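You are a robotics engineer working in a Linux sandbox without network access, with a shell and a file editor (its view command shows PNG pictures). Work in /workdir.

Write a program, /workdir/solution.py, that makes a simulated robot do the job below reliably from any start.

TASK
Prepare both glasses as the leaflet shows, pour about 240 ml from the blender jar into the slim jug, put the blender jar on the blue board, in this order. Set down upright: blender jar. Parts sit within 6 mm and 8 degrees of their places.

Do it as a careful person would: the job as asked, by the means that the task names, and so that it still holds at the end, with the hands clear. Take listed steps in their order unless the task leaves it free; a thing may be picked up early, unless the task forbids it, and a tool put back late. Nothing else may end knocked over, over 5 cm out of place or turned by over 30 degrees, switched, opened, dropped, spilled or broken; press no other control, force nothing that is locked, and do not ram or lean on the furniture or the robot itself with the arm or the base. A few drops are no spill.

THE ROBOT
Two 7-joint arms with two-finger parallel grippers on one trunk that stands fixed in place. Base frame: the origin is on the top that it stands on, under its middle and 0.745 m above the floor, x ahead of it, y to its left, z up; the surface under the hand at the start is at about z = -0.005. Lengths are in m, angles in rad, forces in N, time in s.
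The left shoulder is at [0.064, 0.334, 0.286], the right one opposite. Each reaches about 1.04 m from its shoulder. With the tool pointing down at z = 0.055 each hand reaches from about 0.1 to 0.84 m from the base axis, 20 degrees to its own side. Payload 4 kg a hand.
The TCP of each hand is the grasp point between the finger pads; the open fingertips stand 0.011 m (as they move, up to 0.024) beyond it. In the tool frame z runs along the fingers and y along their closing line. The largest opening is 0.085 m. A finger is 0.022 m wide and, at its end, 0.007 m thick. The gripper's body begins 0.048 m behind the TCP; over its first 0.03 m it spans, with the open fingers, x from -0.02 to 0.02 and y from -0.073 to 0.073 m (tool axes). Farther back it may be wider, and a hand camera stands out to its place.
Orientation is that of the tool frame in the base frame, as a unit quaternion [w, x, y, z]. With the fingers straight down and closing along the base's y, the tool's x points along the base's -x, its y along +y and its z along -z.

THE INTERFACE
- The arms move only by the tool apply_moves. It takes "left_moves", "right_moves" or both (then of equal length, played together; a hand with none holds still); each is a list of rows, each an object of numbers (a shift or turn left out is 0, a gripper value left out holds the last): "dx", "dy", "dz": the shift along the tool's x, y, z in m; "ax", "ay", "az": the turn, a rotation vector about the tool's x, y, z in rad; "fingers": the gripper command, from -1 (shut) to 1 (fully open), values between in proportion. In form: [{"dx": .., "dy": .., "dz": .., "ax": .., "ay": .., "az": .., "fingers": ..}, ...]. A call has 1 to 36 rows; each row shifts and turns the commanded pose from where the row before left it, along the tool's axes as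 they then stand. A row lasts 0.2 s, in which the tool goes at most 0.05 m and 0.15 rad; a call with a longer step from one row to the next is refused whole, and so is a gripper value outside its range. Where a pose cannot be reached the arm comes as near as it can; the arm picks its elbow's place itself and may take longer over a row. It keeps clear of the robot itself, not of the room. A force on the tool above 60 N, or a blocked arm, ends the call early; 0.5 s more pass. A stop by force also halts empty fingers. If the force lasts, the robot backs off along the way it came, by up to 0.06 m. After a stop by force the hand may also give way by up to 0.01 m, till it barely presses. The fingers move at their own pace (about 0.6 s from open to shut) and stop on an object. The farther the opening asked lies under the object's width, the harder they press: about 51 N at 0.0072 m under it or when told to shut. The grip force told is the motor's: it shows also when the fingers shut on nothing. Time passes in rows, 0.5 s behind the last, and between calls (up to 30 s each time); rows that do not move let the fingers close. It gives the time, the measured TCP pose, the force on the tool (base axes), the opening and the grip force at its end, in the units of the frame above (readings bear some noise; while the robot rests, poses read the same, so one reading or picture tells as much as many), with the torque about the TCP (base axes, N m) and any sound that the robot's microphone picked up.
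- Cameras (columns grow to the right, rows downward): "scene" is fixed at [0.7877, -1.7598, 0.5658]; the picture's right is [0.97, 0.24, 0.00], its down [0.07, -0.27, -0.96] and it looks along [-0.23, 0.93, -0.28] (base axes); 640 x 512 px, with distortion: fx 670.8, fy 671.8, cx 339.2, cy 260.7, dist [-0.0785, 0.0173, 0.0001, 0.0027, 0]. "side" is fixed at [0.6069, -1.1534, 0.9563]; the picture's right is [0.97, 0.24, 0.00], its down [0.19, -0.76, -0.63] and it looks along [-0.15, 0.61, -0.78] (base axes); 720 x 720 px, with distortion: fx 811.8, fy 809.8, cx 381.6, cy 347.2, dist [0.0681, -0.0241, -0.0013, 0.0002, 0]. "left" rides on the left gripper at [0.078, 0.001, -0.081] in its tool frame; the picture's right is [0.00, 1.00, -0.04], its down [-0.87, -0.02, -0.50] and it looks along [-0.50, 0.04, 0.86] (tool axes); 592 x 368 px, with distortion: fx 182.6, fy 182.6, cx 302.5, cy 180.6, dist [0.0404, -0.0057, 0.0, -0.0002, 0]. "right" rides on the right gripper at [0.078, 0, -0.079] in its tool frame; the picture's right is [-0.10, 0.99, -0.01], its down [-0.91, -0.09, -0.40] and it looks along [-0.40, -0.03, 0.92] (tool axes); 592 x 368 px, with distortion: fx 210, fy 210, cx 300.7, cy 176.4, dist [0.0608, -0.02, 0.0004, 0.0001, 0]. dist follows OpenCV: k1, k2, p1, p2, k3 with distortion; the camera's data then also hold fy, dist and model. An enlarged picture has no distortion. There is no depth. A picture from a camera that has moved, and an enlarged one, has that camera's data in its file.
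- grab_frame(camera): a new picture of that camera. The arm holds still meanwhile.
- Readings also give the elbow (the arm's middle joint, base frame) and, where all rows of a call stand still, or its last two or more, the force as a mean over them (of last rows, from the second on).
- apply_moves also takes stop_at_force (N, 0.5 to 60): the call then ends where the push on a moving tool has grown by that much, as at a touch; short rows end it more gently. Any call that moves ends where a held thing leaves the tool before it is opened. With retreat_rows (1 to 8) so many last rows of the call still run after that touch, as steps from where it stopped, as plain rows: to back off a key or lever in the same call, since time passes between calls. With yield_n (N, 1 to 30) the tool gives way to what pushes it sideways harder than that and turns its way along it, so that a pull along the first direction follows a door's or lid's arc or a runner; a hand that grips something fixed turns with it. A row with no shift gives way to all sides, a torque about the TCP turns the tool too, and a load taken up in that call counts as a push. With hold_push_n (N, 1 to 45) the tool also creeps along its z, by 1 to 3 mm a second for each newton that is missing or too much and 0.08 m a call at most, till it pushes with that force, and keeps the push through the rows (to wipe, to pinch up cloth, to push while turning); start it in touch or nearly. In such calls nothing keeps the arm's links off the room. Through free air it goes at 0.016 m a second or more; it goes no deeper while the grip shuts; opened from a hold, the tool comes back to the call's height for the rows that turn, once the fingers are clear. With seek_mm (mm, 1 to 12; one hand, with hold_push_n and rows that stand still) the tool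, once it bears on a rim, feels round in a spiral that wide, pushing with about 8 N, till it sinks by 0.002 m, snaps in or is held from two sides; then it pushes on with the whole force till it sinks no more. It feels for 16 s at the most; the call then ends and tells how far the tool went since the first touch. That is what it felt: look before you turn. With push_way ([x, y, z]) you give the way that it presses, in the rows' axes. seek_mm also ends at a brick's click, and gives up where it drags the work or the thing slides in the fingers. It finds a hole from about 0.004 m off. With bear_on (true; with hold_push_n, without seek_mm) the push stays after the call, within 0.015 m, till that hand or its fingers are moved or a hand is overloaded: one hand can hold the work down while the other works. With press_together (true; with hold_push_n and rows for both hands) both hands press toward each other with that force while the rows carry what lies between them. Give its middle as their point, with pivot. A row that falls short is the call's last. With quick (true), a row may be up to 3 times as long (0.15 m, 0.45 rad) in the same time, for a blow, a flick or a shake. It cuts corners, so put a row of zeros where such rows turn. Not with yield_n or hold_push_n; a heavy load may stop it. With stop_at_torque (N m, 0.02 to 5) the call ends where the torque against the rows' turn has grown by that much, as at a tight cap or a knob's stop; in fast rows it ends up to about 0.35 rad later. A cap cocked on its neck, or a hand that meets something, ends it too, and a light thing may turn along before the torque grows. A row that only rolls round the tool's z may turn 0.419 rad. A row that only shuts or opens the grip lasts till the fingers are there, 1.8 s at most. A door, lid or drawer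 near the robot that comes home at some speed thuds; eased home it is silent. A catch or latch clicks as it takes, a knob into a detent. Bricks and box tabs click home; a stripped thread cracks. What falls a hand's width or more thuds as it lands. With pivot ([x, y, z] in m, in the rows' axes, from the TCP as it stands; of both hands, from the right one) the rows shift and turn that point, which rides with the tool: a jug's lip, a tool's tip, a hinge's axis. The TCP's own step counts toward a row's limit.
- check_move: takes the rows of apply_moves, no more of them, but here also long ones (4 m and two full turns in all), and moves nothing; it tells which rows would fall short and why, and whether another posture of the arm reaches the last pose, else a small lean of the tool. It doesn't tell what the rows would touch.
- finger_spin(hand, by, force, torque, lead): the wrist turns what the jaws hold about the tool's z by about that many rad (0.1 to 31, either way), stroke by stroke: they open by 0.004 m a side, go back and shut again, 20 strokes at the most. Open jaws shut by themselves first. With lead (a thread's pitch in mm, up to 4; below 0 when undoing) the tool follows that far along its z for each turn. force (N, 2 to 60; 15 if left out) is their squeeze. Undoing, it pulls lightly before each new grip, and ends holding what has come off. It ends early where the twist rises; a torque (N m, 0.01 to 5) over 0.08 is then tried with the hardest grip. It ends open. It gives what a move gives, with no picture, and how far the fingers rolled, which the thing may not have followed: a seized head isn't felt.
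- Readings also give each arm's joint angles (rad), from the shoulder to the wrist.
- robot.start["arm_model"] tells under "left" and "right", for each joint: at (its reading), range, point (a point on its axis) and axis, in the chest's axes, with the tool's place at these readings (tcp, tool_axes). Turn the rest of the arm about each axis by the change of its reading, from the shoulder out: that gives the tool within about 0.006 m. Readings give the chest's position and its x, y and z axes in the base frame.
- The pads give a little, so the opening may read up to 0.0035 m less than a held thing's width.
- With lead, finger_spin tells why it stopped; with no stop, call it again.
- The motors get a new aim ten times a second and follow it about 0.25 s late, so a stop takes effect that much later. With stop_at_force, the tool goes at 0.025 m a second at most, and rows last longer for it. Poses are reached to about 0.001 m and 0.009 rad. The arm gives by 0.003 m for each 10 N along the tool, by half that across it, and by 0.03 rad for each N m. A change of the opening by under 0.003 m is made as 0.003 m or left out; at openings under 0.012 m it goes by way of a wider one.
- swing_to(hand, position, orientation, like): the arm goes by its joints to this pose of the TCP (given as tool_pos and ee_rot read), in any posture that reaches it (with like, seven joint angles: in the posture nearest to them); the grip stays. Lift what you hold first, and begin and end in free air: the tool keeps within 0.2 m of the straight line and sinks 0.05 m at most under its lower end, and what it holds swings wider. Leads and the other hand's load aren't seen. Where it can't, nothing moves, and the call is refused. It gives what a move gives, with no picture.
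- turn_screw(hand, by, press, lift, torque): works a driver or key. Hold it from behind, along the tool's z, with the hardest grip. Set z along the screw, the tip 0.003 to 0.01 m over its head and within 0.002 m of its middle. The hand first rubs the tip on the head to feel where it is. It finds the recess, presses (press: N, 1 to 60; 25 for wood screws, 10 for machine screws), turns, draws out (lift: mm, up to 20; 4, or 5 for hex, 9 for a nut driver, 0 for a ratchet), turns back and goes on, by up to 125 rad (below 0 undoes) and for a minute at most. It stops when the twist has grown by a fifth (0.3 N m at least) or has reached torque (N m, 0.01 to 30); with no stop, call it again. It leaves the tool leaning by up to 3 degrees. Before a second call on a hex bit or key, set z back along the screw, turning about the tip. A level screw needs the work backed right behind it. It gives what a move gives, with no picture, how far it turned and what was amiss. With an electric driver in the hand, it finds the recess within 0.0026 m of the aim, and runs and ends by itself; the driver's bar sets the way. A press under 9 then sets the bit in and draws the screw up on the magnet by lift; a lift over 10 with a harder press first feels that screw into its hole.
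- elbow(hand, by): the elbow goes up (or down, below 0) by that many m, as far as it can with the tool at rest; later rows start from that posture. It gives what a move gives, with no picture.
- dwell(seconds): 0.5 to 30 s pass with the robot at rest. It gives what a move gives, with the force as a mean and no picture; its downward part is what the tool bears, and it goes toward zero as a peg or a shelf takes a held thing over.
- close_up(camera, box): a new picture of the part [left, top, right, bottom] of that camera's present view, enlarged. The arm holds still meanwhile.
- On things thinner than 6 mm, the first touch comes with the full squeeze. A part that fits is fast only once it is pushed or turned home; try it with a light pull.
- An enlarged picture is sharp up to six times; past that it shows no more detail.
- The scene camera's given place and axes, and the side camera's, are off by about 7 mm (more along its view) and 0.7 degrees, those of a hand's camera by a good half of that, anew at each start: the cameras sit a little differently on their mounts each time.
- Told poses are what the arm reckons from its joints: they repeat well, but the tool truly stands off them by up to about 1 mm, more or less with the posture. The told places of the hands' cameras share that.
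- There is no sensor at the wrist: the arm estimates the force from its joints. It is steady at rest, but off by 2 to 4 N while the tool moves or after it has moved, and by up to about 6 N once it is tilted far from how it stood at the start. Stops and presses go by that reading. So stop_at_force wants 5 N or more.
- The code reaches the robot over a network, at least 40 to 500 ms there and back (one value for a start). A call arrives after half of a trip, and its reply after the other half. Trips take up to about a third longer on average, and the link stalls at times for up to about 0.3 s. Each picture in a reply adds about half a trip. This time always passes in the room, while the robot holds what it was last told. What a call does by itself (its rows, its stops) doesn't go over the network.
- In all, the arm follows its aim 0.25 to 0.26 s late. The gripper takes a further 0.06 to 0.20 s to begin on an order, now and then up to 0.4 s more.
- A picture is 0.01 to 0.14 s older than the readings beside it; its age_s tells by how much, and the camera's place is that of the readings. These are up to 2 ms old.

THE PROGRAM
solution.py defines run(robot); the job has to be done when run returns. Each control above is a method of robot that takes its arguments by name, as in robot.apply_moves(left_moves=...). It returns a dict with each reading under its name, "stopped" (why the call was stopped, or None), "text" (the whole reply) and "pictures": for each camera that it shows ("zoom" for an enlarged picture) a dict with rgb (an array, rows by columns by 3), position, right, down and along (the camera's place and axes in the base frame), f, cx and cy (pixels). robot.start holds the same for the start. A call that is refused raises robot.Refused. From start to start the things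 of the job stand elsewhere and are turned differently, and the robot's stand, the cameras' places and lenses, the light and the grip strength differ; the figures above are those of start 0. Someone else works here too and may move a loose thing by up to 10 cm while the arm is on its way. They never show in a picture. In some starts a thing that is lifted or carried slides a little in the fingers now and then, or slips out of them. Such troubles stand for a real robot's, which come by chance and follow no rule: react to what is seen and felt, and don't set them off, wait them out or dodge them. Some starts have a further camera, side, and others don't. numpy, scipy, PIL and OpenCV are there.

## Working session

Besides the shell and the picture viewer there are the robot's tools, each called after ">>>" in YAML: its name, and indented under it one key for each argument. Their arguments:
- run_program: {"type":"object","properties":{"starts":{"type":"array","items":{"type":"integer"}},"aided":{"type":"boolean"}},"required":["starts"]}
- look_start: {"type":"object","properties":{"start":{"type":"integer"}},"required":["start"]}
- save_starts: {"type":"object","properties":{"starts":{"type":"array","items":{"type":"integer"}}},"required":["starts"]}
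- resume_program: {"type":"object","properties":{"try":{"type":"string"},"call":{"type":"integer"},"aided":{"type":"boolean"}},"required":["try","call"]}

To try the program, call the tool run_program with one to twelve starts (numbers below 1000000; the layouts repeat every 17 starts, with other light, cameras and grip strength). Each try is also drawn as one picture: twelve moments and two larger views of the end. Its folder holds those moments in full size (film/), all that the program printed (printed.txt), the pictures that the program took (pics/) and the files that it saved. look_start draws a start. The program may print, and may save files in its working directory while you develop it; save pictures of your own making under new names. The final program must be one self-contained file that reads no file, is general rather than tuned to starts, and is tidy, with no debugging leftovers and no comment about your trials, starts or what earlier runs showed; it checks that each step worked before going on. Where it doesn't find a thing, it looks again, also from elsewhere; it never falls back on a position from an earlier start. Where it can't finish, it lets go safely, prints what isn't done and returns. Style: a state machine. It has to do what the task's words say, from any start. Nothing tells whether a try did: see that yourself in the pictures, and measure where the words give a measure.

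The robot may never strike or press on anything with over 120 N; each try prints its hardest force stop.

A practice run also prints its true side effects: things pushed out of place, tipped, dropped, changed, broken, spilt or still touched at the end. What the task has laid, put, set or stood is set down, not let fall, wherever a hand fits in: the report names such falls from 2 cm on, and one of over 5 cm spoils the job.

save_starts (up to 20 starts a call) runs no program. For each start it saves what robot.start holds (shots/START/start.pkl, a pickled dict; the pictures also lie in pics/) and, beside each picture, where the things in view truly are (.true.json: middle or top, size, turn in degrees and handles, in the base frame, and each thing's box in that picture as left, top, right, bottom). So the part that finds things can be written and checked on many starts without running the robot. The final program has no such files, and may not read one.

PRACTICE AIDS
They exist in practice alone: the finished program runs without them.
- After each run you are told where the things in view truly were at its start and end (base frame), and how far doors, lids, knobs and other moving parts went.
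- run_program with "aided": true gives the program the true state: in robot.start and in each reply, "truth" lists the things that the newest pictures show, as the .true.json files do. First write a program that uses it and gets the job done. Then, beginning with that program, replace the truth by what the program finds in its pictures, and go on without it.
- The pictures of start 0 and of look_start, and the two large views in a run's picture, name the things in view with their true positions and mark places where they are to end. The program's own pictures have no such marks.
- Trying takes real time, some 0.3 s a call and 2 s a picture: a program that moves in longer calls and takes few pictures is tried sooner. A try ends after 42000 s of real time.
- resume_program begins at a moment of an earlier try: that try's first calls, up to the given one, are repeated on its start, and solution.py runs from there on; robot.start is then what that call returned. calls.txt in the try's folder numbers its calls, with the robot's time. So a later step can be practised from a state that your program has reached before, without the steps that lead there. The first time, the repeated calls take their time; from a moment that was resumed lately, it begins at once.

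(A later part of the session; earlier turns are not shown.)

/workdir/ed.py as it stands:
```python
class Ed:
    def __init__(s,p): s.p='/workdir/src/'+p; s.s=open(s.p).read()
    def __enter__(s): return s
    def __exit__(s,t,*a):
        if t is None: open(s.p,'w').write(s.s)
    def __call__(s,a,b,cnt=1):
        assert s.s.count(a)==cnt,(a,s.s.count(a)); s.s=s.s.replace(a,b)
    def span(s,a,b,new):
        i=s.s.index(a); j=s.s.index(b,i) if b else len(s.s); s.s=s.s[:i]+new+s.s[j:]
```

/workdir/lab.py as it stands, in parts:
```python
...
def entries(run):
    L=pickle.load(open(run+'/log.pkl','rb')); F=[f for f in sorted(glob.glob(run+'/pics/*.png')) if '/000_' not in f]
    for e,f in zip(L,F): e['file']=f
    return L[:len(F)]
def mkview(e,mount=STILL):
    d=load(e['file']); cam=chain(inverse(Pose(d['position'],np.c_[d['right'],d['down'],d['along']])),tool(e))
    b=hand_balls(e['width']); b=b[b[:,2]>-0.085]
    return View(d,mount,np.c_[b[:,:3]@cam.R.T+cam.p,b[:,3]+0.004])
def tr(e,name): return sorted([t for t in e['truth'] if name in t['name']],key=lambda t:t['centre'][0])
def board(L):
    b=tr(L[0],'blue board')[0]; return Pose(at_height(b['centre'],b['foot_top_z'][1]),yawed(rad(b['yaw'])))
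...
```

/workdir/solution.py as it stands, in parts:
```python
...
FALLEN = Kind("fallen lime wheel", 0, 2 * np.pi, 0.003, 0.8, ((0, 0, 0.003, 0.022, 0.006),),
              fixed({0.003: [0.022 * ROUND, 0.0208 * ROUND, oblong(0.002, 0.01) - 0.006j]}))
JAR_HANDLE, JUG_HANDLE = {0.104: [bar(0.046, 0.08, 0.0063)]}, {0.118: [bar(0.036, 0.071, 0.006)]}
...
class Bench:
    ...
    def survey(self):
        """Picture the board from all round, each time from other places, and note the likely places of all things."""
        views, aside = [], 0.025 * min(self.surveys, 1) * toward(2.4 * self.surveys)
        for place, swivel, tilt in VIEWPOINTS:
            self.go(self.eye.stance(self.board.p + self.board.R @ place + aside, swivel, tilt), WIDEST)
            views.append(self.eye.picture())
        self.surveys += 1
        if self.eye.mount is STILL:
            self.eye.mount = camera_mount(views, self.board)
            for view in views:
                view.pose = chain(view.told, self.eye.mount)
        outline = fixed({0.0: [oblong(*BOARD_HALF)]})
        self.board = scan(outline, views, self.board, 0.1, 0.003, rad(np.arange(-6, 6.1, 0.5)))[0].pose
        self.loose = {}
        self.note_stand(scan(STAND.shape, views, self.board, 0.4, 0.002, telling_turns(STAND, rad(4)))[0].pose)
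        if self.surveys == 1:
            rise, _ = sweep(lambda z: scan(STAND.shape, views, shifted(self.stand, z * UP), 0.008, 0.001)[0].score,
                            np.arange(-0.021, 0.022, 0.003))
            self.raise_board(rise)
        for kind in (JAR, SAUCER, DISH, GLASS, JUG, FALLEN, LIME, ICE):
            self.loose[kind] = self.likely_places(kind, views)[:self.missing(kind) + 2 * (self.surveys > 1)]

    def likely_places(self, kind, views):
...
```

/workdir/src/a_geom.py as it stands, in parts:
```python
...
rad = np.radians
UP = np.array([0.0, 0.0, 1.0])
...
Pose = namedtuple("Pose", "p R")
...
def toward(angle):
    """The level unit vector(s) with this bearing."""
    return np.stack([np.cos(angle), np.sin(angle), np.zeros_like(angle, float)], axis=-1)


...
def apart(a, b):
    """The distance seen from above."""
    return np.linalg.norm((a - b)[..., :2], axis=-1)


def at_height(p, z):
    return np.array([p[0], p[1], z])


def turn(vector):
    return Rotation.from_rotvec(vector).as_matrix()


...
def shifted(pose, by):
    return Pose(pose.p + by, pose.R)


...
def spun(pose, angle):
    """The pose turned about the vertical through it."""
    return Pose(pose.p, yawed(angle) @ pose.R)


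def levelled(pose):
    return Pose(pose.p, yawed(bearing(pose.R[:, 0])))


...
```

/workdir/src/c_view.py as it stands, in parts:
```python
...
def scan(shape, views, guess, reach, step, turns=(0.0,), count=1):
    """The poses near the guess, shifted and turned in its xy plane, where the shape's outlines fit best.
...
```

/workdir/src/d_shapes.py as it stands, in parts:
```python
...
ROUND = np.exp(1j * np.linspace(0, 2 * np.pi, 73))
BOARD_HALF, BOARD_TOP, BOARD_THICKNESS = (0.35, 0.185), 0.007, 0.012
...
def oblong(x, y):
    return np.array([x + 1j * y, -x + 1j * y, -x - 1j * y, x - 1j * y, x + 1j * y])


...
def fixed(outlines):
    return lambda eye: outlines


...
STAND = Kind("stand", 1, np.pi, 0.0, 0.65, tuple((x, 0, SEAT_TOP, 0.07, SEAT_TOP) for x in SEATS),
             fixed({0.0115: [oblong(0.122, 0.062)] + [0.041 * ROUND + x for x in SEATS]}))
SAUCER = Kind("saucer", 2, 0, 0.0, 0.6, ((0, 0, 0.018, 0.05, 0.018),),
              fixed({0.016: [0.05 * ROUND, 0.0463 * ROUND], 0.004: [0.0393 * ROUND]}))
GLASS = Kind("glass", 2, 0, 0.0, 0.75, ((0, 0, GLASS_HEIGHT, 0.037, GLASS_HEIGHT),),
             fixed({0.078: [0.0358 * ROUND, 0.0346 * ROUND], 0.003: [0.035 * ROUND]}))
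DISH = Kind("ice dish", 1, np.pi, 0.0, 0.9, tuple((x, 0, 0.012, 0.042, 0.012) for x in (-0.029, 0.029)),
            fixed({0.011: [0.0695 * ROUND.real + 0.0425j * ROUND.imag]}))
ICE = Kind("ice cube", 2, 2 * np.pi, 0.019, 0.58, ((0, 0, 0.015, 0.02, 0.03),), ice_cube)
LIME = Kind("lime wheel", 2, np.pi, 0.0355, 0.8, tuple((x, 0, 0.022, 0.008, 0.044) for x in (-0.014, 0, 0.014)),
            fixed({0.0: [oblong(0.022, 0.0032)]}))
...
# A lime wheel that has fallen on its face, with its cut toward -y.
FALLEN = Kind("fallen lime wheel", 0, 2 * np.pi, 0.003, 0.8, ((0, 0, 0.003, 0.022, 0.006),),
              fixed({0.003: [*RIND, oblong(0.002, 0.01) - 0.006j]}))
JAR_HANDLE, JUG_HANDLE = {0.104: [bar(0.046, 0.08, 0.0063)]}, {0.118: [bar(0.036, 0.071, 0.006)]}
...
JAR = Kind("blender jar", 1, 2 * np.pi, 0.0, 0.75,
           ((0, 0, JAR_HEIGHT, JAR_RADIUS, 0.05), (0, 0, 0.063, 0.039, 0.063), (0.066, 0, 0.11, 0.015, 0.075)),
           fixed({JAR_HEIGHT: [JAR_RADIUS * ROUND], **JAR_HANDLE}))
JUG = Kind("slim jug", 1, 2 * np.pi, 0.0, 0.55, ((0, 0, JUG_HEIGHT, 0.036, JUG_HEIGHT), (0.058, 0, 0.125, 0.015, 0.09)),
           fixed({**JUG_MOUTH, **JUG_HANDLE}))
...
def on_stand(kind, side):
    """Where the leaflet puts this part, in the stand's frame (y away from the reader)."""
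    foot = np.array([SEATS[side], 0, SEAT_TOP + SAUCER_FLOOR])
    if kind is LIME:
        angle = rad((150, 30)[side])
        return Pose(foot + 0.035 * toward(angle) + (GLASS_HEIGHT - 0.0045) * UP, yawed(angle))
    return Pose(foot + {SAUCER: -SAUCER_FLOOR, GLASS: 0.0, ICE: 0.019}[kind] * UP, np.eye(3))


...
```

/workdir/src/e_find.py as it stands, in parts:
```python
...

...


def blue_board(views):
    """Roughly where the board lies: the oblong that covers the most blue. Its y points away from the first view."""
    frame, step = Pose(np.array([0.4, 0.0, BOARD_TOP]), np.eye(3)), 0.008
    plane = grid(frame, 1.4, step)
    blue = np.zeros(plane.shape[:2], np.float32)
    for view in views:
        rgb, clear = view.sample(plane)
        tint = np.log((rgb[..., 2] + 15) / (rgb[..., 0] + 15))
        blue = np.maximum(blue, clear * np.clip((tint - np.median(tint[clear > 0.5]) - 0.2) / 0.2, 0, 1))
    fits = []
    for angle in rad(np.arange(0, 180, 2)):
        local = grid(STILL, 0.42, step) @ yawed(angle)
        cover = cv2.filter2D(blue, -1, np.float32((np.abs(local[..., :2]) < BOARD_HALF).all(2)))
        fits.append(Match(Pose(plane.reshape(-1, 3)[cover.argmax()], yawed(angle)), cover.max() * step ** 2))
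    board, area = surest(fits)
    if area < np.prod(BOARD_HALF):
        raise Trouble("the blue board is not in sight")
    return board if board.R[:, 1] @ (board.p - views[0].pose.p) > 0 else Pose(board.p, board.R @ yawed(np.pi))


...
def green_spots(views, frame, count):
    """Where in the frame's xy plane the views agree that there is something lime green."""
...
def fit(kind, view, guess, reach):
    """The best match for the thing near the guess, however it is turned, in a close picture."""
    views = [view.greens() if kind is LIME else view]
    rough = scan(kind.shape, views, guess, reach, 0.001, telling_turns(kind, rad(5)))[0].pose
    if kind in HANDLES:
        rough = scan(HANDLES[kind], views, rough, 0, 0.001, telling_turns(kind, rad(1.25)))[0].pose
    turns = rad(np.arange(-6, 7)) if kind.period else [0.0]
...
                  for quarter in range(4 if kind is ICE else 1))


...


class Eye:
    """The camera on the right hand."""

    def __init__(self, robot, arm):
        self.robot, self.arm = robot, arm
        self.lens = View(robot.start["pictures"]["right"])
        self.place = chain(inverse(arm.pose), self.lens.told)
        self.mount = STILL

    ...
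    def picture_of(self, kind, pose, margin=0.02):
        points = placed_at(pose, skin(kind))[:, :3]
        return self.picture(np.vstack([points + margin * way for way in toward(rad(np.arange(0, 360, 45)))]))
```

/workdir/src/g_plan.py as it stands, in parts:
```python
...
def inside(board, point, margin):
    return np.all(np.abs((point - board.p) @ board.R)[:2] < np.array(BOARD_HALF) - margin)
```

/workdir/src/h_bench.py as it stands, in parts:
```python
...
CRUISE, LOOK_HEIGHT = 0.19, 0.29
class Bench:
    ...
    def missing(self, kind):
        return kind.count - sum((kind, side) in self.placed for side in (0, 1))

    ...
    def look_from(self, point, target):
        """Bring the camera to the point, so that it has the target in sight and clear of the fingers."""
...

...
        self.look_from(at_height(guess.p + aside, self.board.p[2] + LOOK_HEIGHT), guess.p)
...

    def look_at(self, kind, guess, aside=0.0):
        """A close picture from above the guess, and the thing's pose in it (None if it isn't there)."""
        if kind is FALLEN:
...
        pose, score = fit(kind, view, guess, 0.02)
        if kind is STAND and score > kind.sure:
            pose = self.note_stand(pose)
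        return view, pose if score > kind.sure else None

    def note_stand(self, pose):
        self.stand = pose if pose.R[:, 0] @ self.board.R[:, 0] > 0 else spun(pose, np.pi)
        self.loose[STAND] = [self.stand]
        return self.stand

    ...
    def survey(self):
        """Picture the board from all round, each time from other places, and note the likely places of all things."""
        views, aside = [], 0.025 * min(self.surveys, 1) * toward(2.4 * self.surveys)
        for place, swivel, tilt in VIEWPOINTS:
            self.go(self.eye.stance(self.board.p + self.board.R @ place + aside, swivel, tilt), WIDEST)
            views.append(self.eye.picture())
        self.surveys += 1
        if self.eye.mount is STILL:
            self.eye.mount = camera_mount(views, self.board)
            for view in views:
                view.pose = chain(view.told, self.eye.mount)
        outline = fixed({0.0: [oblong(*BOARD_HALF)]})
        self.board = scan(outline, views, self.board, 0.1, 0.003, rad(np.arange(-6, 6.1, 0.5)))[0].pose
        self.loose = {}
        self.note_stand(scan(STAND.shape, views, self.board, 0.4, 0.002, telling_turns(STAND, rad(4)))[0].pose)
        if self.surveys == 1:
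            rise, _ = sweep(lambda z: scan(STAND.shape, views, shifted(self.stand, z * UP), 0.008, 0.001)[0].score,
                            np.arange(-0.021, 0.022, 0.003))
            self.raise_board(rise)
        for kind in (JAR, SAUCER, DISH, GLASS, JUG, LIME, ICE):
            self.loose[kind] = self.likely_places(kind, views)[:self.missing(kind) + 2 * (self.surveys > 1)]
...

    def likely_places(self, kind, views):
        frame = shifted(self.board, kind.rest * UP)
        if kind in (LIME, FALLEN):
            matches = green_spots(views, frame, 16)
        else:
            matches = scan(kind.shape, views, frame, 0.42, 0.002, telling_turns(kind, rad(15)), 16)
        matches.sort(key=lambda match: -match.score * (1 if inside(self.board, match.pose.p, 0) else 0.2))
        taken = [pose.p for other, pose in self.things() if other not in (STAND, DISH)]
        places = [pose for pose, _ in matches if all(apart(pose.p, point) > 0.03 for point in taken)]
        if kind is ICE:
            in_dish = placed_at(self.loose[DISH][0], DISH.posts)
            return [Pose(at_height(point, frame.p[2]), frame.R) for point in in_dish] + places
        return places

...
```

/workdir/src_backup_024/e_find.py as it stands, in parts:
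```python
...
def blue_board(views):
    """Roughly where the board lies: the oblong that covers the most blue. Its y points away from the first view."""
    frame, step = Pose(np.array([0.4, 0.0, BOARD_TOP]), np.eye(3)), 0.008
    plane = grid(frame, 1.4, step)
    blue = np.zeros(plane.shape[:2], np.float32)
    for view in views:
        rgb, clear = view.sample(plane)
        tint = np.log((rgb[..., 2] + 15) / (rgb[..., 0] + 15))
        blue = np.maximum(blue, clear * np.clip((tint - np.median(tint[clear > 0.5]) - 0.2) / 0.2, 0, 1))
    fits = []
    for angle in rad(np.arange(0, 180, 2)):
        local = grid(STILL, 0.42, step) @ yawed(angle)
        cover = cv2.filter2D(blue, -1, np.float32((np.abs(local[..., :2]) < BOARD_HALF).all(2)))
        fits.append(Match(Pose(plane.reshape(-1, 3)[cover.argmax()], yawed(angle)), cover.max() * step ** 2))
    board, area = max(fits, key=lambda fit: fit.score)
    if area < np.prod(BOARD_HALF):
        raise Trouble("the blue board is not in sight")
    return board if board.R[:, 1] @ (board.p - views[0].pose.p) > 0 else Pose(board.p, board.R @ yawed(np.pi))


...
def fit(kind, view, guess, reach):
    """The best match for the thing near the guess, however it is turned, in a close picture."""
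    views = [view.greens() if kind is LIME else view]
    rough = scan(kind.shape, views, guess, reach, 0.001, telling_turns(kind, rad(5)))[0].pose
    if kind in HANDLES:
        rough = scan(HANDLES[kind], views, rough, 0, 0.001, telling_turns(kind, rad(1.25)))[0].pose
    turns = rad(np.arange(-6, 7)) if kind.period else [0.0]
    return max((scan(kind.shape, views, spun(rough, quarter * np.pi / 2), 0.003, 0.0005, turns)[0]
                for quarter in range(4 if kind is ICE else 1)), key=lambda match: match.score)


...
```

View /workdir/tmp/pick.png

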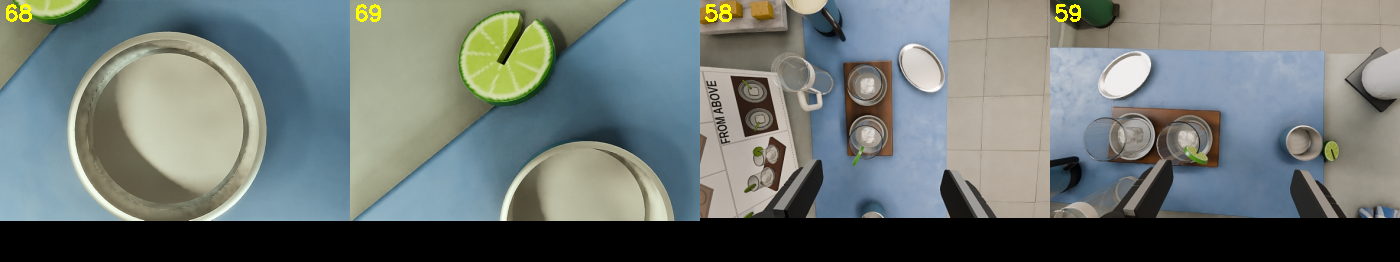

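```bash
cd /workdir && cat > /tmp/e6.py <<'EOF'
from ed import Ed
with Ed('d_shapes.py') as e:
    e('''# A lime wheel that has fallen on its face, with its cut toward -y.
''','''RIND = [0.022 * ROUND, 0.0208 * ROUND]
# A lime wheel that has fallen on its face, with its cut toward -y.
''')
    e("[0.022 * ROUND, 0.0208 * ROUND, oblong(0.002, 0.01) - 0.006j]","[*RIND, oblong(0.002, 0.01) - 0.006j]")
with Ed('e_find.py') as e:
    e('''class Eye:''','''def lying_plane(views, guess):
    """The place, height and slope of a fallen lime wheel near the guess; it may lean on something."""
    for count, rise, slope, reach, step in ((5, 0.003, 0.3, 0.03, 0.0015), (1, 0.002, 0.15, 0.003, 0.001),
                                            (1, 0.001, 0.06, 0.002, 0.0005)):
        planes = [Pose(guess.p + k * rise * UP, turn([x, y, 0]) @ guess.R)
                  for k in range(-count, count + 1) for x, y in product((-slope, 0, slope), repeat=2)]
        guess = surest(scan(fixed({0.003: RIND}), views, plane, reach, step)[0] for plane in planes).pose
    return guess


class Eye:''')
    e('''    return max((scan(kind.shape, views, spun(rough, quarter * np.pi / 2), 0.003, 0.0005, turns)[0]
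                for quarter in range(4 if kind is ICE else 1)), key=lambda match: match.score)
''','''    return surest(scan(kind.shape, views, spun(rough, quarter * np.pi / 2), 0.003, 0.0005, turns)[0]
                  for quarter in range(4 if kind is ICE else 1))
''')
    e("max(fits, key=lambda fit: fit.score)","surest(fits)")
    e('''def blue_board(views):''','''def surest(matches):
    return max(matches, key=lambda match: match.score)


def blue_board(views):''')
with Ed('h_bench.py') as e:
    e.span('    def look_at(self','    def note_stand(','''    def picture_from_above(self, kind, guess, aside):
        self.look_from(at_height(guess.p + aside, self.board.p[2] + LOOK_HEIGHT), guess.p)
        return self.eye.picture_of(kind, guess, 0.03 if kind is FALLEN else 0.022)

    def look_at(self, kind, guess, aside=0.0):
        """A close picture from above the guess, and the thing's pose in it (None if it isn't there)."""
        if kind is FALLEN:
            views = [self.picture_from_above(kind, guess, 0.05 * way) for way in toward(rad([-90, 0, 90]))]
            guess = lying_plane(views, levelled(guess))
        view = self.picture_from_above(kind, guess, aside)
        pose, score = fit(kind, view, guess, 0.02)
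        if kind is STAND and score > kind.sure:
            pose = self.note_stand(pose)
        return view, pose if score > kind.sure else None

''')
    e('''        for kind in (JAR, SAUCER, DISH, GLASS, JUG, FALLEN, LIME, ICE):
            self.loose[kind] = self.likely_places(kind, views)[:self.missing(kind) + 2 * (self.surveys > 1)]
''','''        for kind in (JAR, SAUCER, DISH, GLASS, JUG, LIME, ICE):
            self.loose[kind] = self.likely_places(kind, views)[:self.missing(kind) + 2 * (self.surveys > 1)]
        self.loose[FALLEN] = self.likely_places(FALLEN, views)[:4]
''')
    e("        if kind is LIME:\n            matches = green_spots","        if kind in (LIME, FALLEN):\n            matches = green_spots")
    e('''        if kind is FALLEN:
            return [pose if inside(self.board, pose.p, 0) else shifted(pose, -BOARD_THICKNESS * UP) for pose in places]
''','')
EOF
PYTHONPATH=. python /tmp/e6.py; cat > t37.py <<'EOF'
from lab import *
np.set_printoptions(suppress=True,precision=2,linewidth=200)
for run,off in (('runs/041_start204',0),('runs/032_start103',0)):
    L=entries(run); bd=board([L[-1]]); S=[e for e in L if e['kw']=={'camera':'right'}][1:]
    for k in range(8,min(len(S),40),8):
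        V=[mkview(e,Pose(*L[-1]['mount'])) for e in S[k:k+8]]
        T=[np.array(t['centre']) for t in sorted(tr(S[k+7],'lime'),key=lambda t:-t['tilt'])]
        M=green_spots(V,shifted(bd,0.003*UP),8)
        print(run[5:],[(int(m.score),*[int(apart(m.pose.p,t)*1000) for t in T],int(inside(bd,m.pose.p,0))) for m in M])
EOF
python t37.py
```

```text
041_start204 [(611, 73, 25, 1), (485, 30, 64, 1), (178, 822, 856, 0), (172, 440, 385, 0), (142, 805, 842, 0), (142, 398, 343, 0), (131, 469, 404, 0), (126, 781, 815, 0)]
041_start204 [(252, 3, 268, 0), (189, 283, 37, 1), (184, 935, 716, 0), (173, 434, 336, 0), (145, 395, 300, 0), (126, 896, 679, 0), (113, 186, 84, 1), (113, 266, 69, 1)]
041_start204 [(327, 2, 268, 0), (180, 916, 695, 0), (169, 430, 326, 0), (167, 914, 701, 0), (165, 194, 77, 1), (160, 289, 26, 1), (141, 883, 677, 0), (136, 424, 452, 0)]
041_start204 [(332, 3, 270, 0), (178, 932, 718, 0), (176, 287, 44, 1), (174, 441, 336, 0), (148, 896, 679, 0), (144, 399, 300, 0), (113, 805, 563, 0), (109, 202, 68, 1)]
032_start103 [(479, 650, 598, 0), (465, 612, 558, 0), (386, 699, 647, 0), (303, 7, 91, 1), (267, 678, 622, 0), (259, 571, 518, 0), (253, 600, 567, 0), (250, 640, 606, 0)]
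032_start103 [(488, 689, 636, 0), (467, 649, 595, 0), (370, 609, 572, 0), (287, 8, 93, 1), (276, 610, 554, 0), (273, 663, 613, 0), (255, 649, 612, 0), (251, 470, 440, 0)]
032_start103 [(470, 630, 574, 0), (371, 671, 614, 0), (332, 592, 535, 0), (294, 9, 91, 1), (253, 588, 551, 0), (253, 629, 592, 0), (235, 665, 626, 0), (230, 423, 392, 0)]
032_start103 [(484, 582, 604, 0), (460, 548, 566, 0), (392, 623, 644, 0), (332, 505, 556, 0), (281, 637, 666, 0), (262, 548, 576, 0), (255, 509, 530, 0), (253, 543, 596, 0)]
```

```bash
cd /workdir && ls && wc -l src/*.py
```

```text
__pycache__
base.py
brief.sh
build.sh
dv.py
e_pour.py
ed.py
ends.py
faces.py
g1.py
lab.py
leaf0.py
mkresume.py
mont.py
old
pick.py
pics
runs
score.py
shots
solution.py
src
src_backup_024
start0
strip.py
t1.py
t10.py
t11.py
t12.py
t13.py
t14.py
t15.py
t16.py
t17.py
t18.py
t19.py
t2.py
t20.py
t21.py
t22.py
t23.py
t24.py
t25.py
t26.py
t27.py
t28.py
t29.py
t3.py
t30.py
t31.py
t32.py
t33.py
t34.py
t35.py
t36.py
t37.py
t4.py
t5.py
t6.py
t7.py
t8.py
t9.py
tab.py
tab.txt
tab2.py
tmp
   113 src/a_geom.py
   179 src/b_arm.py
   154 src/c_view.py
    85 src/d_shapes.py
    98 src/e_find.py
    97 src/f_juice.py
   145 src/g_plan.py
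   153 src/h_bench.py
   413 src/i_job.py
     4 src/j_run.py
    94 src/x_collect.py
    38 src/x_ice.py
    82 src/x_spy.py
    14 src/y_again.py
     6 src/y_dry.py
    15 src/y_edge.py
    22 src/y_hold.py
     8 src/y_jar.py
    14 src/y_lime.py
    15 src/y_peek.py
     8 src/y_pour.py
    12 src/y_pour2.py
     8 src/y_resume.py
     4 src/y_rock.py
    20 src/y_same.py
    15 src/y_short.py
  1816 total
```

```bash
cd /workdir && cat src/h_bench.py
```

```text
# ---------------------------------------------------------------- the bench

# The camera's places over the board (x, y, height), each with the hand's swivel and tilt in degrees.
VIEWPOINTS = [((0.0, 0.0, 0.4), -17, 17), ((-0.17, 0.0, 0.34), -110, 25), ((0.12, -0.1, 0.32), -105, 0),
              ((0.03, -0.14, 0.33), -60, 42), ((0.2, 0.02, 0.33), -30, 40), ((0.12, 0.04, 0.34), 65, 15),
              ((-0.1, -0.08, 0.32), 90, 45), ((-0.03, -0.03, 0.31), 25, -5)]
CRUISE, LOOK_HEIGHT = 0.19, 0.29


class Bench:
    """Keeps track of where the things are, and looks for them."""

    def __init__(self, arm, eye, board):
        self.arm, self.eye, self.board = arm, eye, board
        self.stand = None
        self.loose = {}
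        self.placed = set()
        self.surveys = 0

    def things(self):
        loose = [(kind, pose) for kind, poses in self.loose.items() for pose in poses[:self.missing(kind)]]
        return loose + [(kind, self.place_of(kind, side)) for kind, side in self.placed]

    def place_of(self, kind, side):
        return chain(self.stand, on_stand(kind, side))

    def missing(self, kind):
        return kind.count - sum((kind, side) in self.placed for side in (0, 1))

    def space(self):
        return Space(self.arm, self.board, self.things())

    def cruising(self, pose):
        return shifted(pose, max(self.board.p[2] + CRUISE - pose.p[2], 0) * UP)

    def go(self, pose, width=None):
        """Bring the hand to this pose, over the tops of the things."""
        arm, start, goal = self.arm, self.cruising(self.arm.aim), self.cruising(pose)
        middle = self.eye.stance(self.board.p + (LOOK_HEIGHT + 0.01) * UP, 0, 0)
        straight = arm.ease(arm.way(start, goal)) > min(arm.ease([start, goal]), 0.1) - 0.15
        arm.move(start, *([] if straight else [middle]), goal, pose, width=width, rest=3)
        arm.settle()

    def look_from(self, point, target):
        """Bring the camera to the point, so that it has the target in sight and clear of the fingers."""
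        space, plans = self.space(), []
        for swivel, tilt in product(range(-90, 91, 30), range(4, 45, 8)):
            pose = self.eye.stance(point, swivel, tilt)
            right, down, _ = unit(target - point) @ chain(pose, self.eye.place).R
            askance = 0.1 * right ** 2 + 0.6 * (down + 0.06) ** 2
            plans.append(Plan(space.strain([pose], hand_balls(WIDEST)) + 0.0005 * abs(swivel) + askance, pose))
        self.go(easiest(plans).choice, WIDEST)
        self.arm.raise_elbow()

    def picture_from_above(self, kind, guess, aside):
        self.look_from(at_height(guess.p + aside, self.board.p[2] + LOOK_HEIGHT), guess.p)
        return self.eye.picture_of(kind, guess, 0.03 if kind is FALLEN else 0.022)

    def look_at(self, kind, guess, aside=0.0):
        """A close picture from above the guess, and the thing's pose in it (None if it isn't there)."""
        if kind is FALLEN:
            views = [self.picture_from_above(kind, guess, 0.05 * way) for way in toward(rad([-90, 0, 90]))]
            guess = lying_plane(views, levelled(guess))
        view = self.picture_from_above(kind, guess, aside)
        pose, score = fit(kind, view, guess, 0.02)
        if kind is STAND and score > kind.sure:
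            pose = self.note_stand(pose)
        return view, pose if score > kind.sure else None

    def note_stand(self, pose):
        self.stand = pose if pose.R[:, 0] @ self.board.R[:, 0] > 0 else spun(pose, np.pi)
        self.loose[STAND] = [self.stand]
        return self.stand

    def raise_board(self, by):
        self.board, self.stand = shifted(self.board, by * UP), shifted(self.stand, by * UP)
        self.loose = {kind: [shifted(pose, by * UP) for pose in poses] for kind, poses in self.loose.items()}

    def survey(self):
        """Picture the board from all round, each time from other places, and note the likely places of all things."""
        views, aside = [], 0.025 * min(self.surveys, 1) * toward(2.4 * self.surveys)
        for place, swivel, tilt in VIEWPOINTS:
            self.go(self.eye.stance(self.board.p + self.board.R @ place + aside, swivel, tilt), WIDEST)
            views.append(self.eye.picture())
        self.surveys += 1
        if self.eye.mount is STILL:
            self.eye.mount = camera_mount(views, self.board)
            for view in views:
                view.pose = chain(view.told, self.eye.mount)
        outline = fixed({0.0: [oblong(*BOARD_HALF)]})
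        self.board = scan(outline, views, self.board, 0.1, 0.003, rad(np.arange(-6, 6.1, 0.5)))[0].pose
        self.loose = {}
        self.note_stand(scan(STAND.shape, views, self.board, 0.4, 0.002, telling_turns(STAND, rad(4)))[0].pose)
        if self.surveys == 1:
            rise, _ = sweep(lambda z: scan(STAND.shape, views, shifted(self.stand, z * UP), 0.008, 0.001)[0].score,
                            np.arange(-0.021, 0.022, 0.003))
            self.raise_board(rise)
        for kind in (JAR, SAUCER, DISH, GLASS, JUG, LIME, ICE):
            self.loose[kind] = self.likely_places(kind, views)[:self.missing(kind) + 2 * (self.surveys > 1)]
        self.loose[FALLEN] = self.likely_places(FALLEN, views)[:4]

    def likely_places(self, kind, views):
        frame = shifted(self.board, kind.rest * UP)
        if kind in (LIME, FALLEN):
            matches = green_spots(views, frame, 16)
        else:
            matches = scan(kind.shape, views, frame, 0.42, 0.002, telling_turns(kind, rad(15)), 16)
        matches.sort(key=lambda match: -match.score * (1 if inside(self.board, match.pose.p, 0) else 0.2))
        taken = [pose.p for other, pose in self.things() if other not in (STAND, DISH)]
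        places = [pose for pose, _ in matches if all(apart(pose.p, point) > 0.03 for point in taken)]
        if kind is ICE:
            in_dish = placed_at(self.loose[DISH][0], DISH.posts)
            return [Pose(at_height(point, frame.p[2]), frame.R) for point in in_dish] + places
        return places

    def confirm(self, kind):
        """The exact pose of a loose thing of this kind at one of its likely places, the nearer first; or None."""
        places, count = self.loose[kind], self.missing(kind)
        places[:count] = sorted(places[:count], key=lambda pose: apart(pose.p, self.arm.shoulder))
        while places:
            _, pose = self.look_at(kind, places[0])
            if pose and apart(pose.p, places[0].p) > 0.012:
                _, pose = self.look_at(kind, pose)
            if pose and all(apart(pose.p, self.place_of(*part).p) > 0.025 for part in self.placed):
                places[0] = pose
                return pose
            del places[0]
        return None

    def locate(self, kind):
        """The same, with new surveys if it is at none of them."""
        for attempt in range(3):
            if attempt:
                self.survey()
            pose = self.confirm(kind)
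            if pose:
                return pose
        raise Trouble(f"no {kind.name} is found")

    def juice(self, kind):
        """How high the juice stands in the jar or jug, from slanting looks into it; None if its edge stays faint."""
        pose, sights = self.locate(kind), []
        for angle in rad([-40, -170, -75, -140]):
            self.look_from(pose.p + self.board.R @ toward(angle) * 0.075 + 0.31 * UP, pose.p + 0.1 * UP)
            view = self.eye.picture_of(kind, pose, 0.008)
            sights.append((view, fit(kind, view, pose, 0.006).pose))
            if len(sights) > 1:
                level, score = juice_level(BORES[kind], sights)
                if score > 1.3 - 0.15 * len(sights):
                    return level
        return None
```

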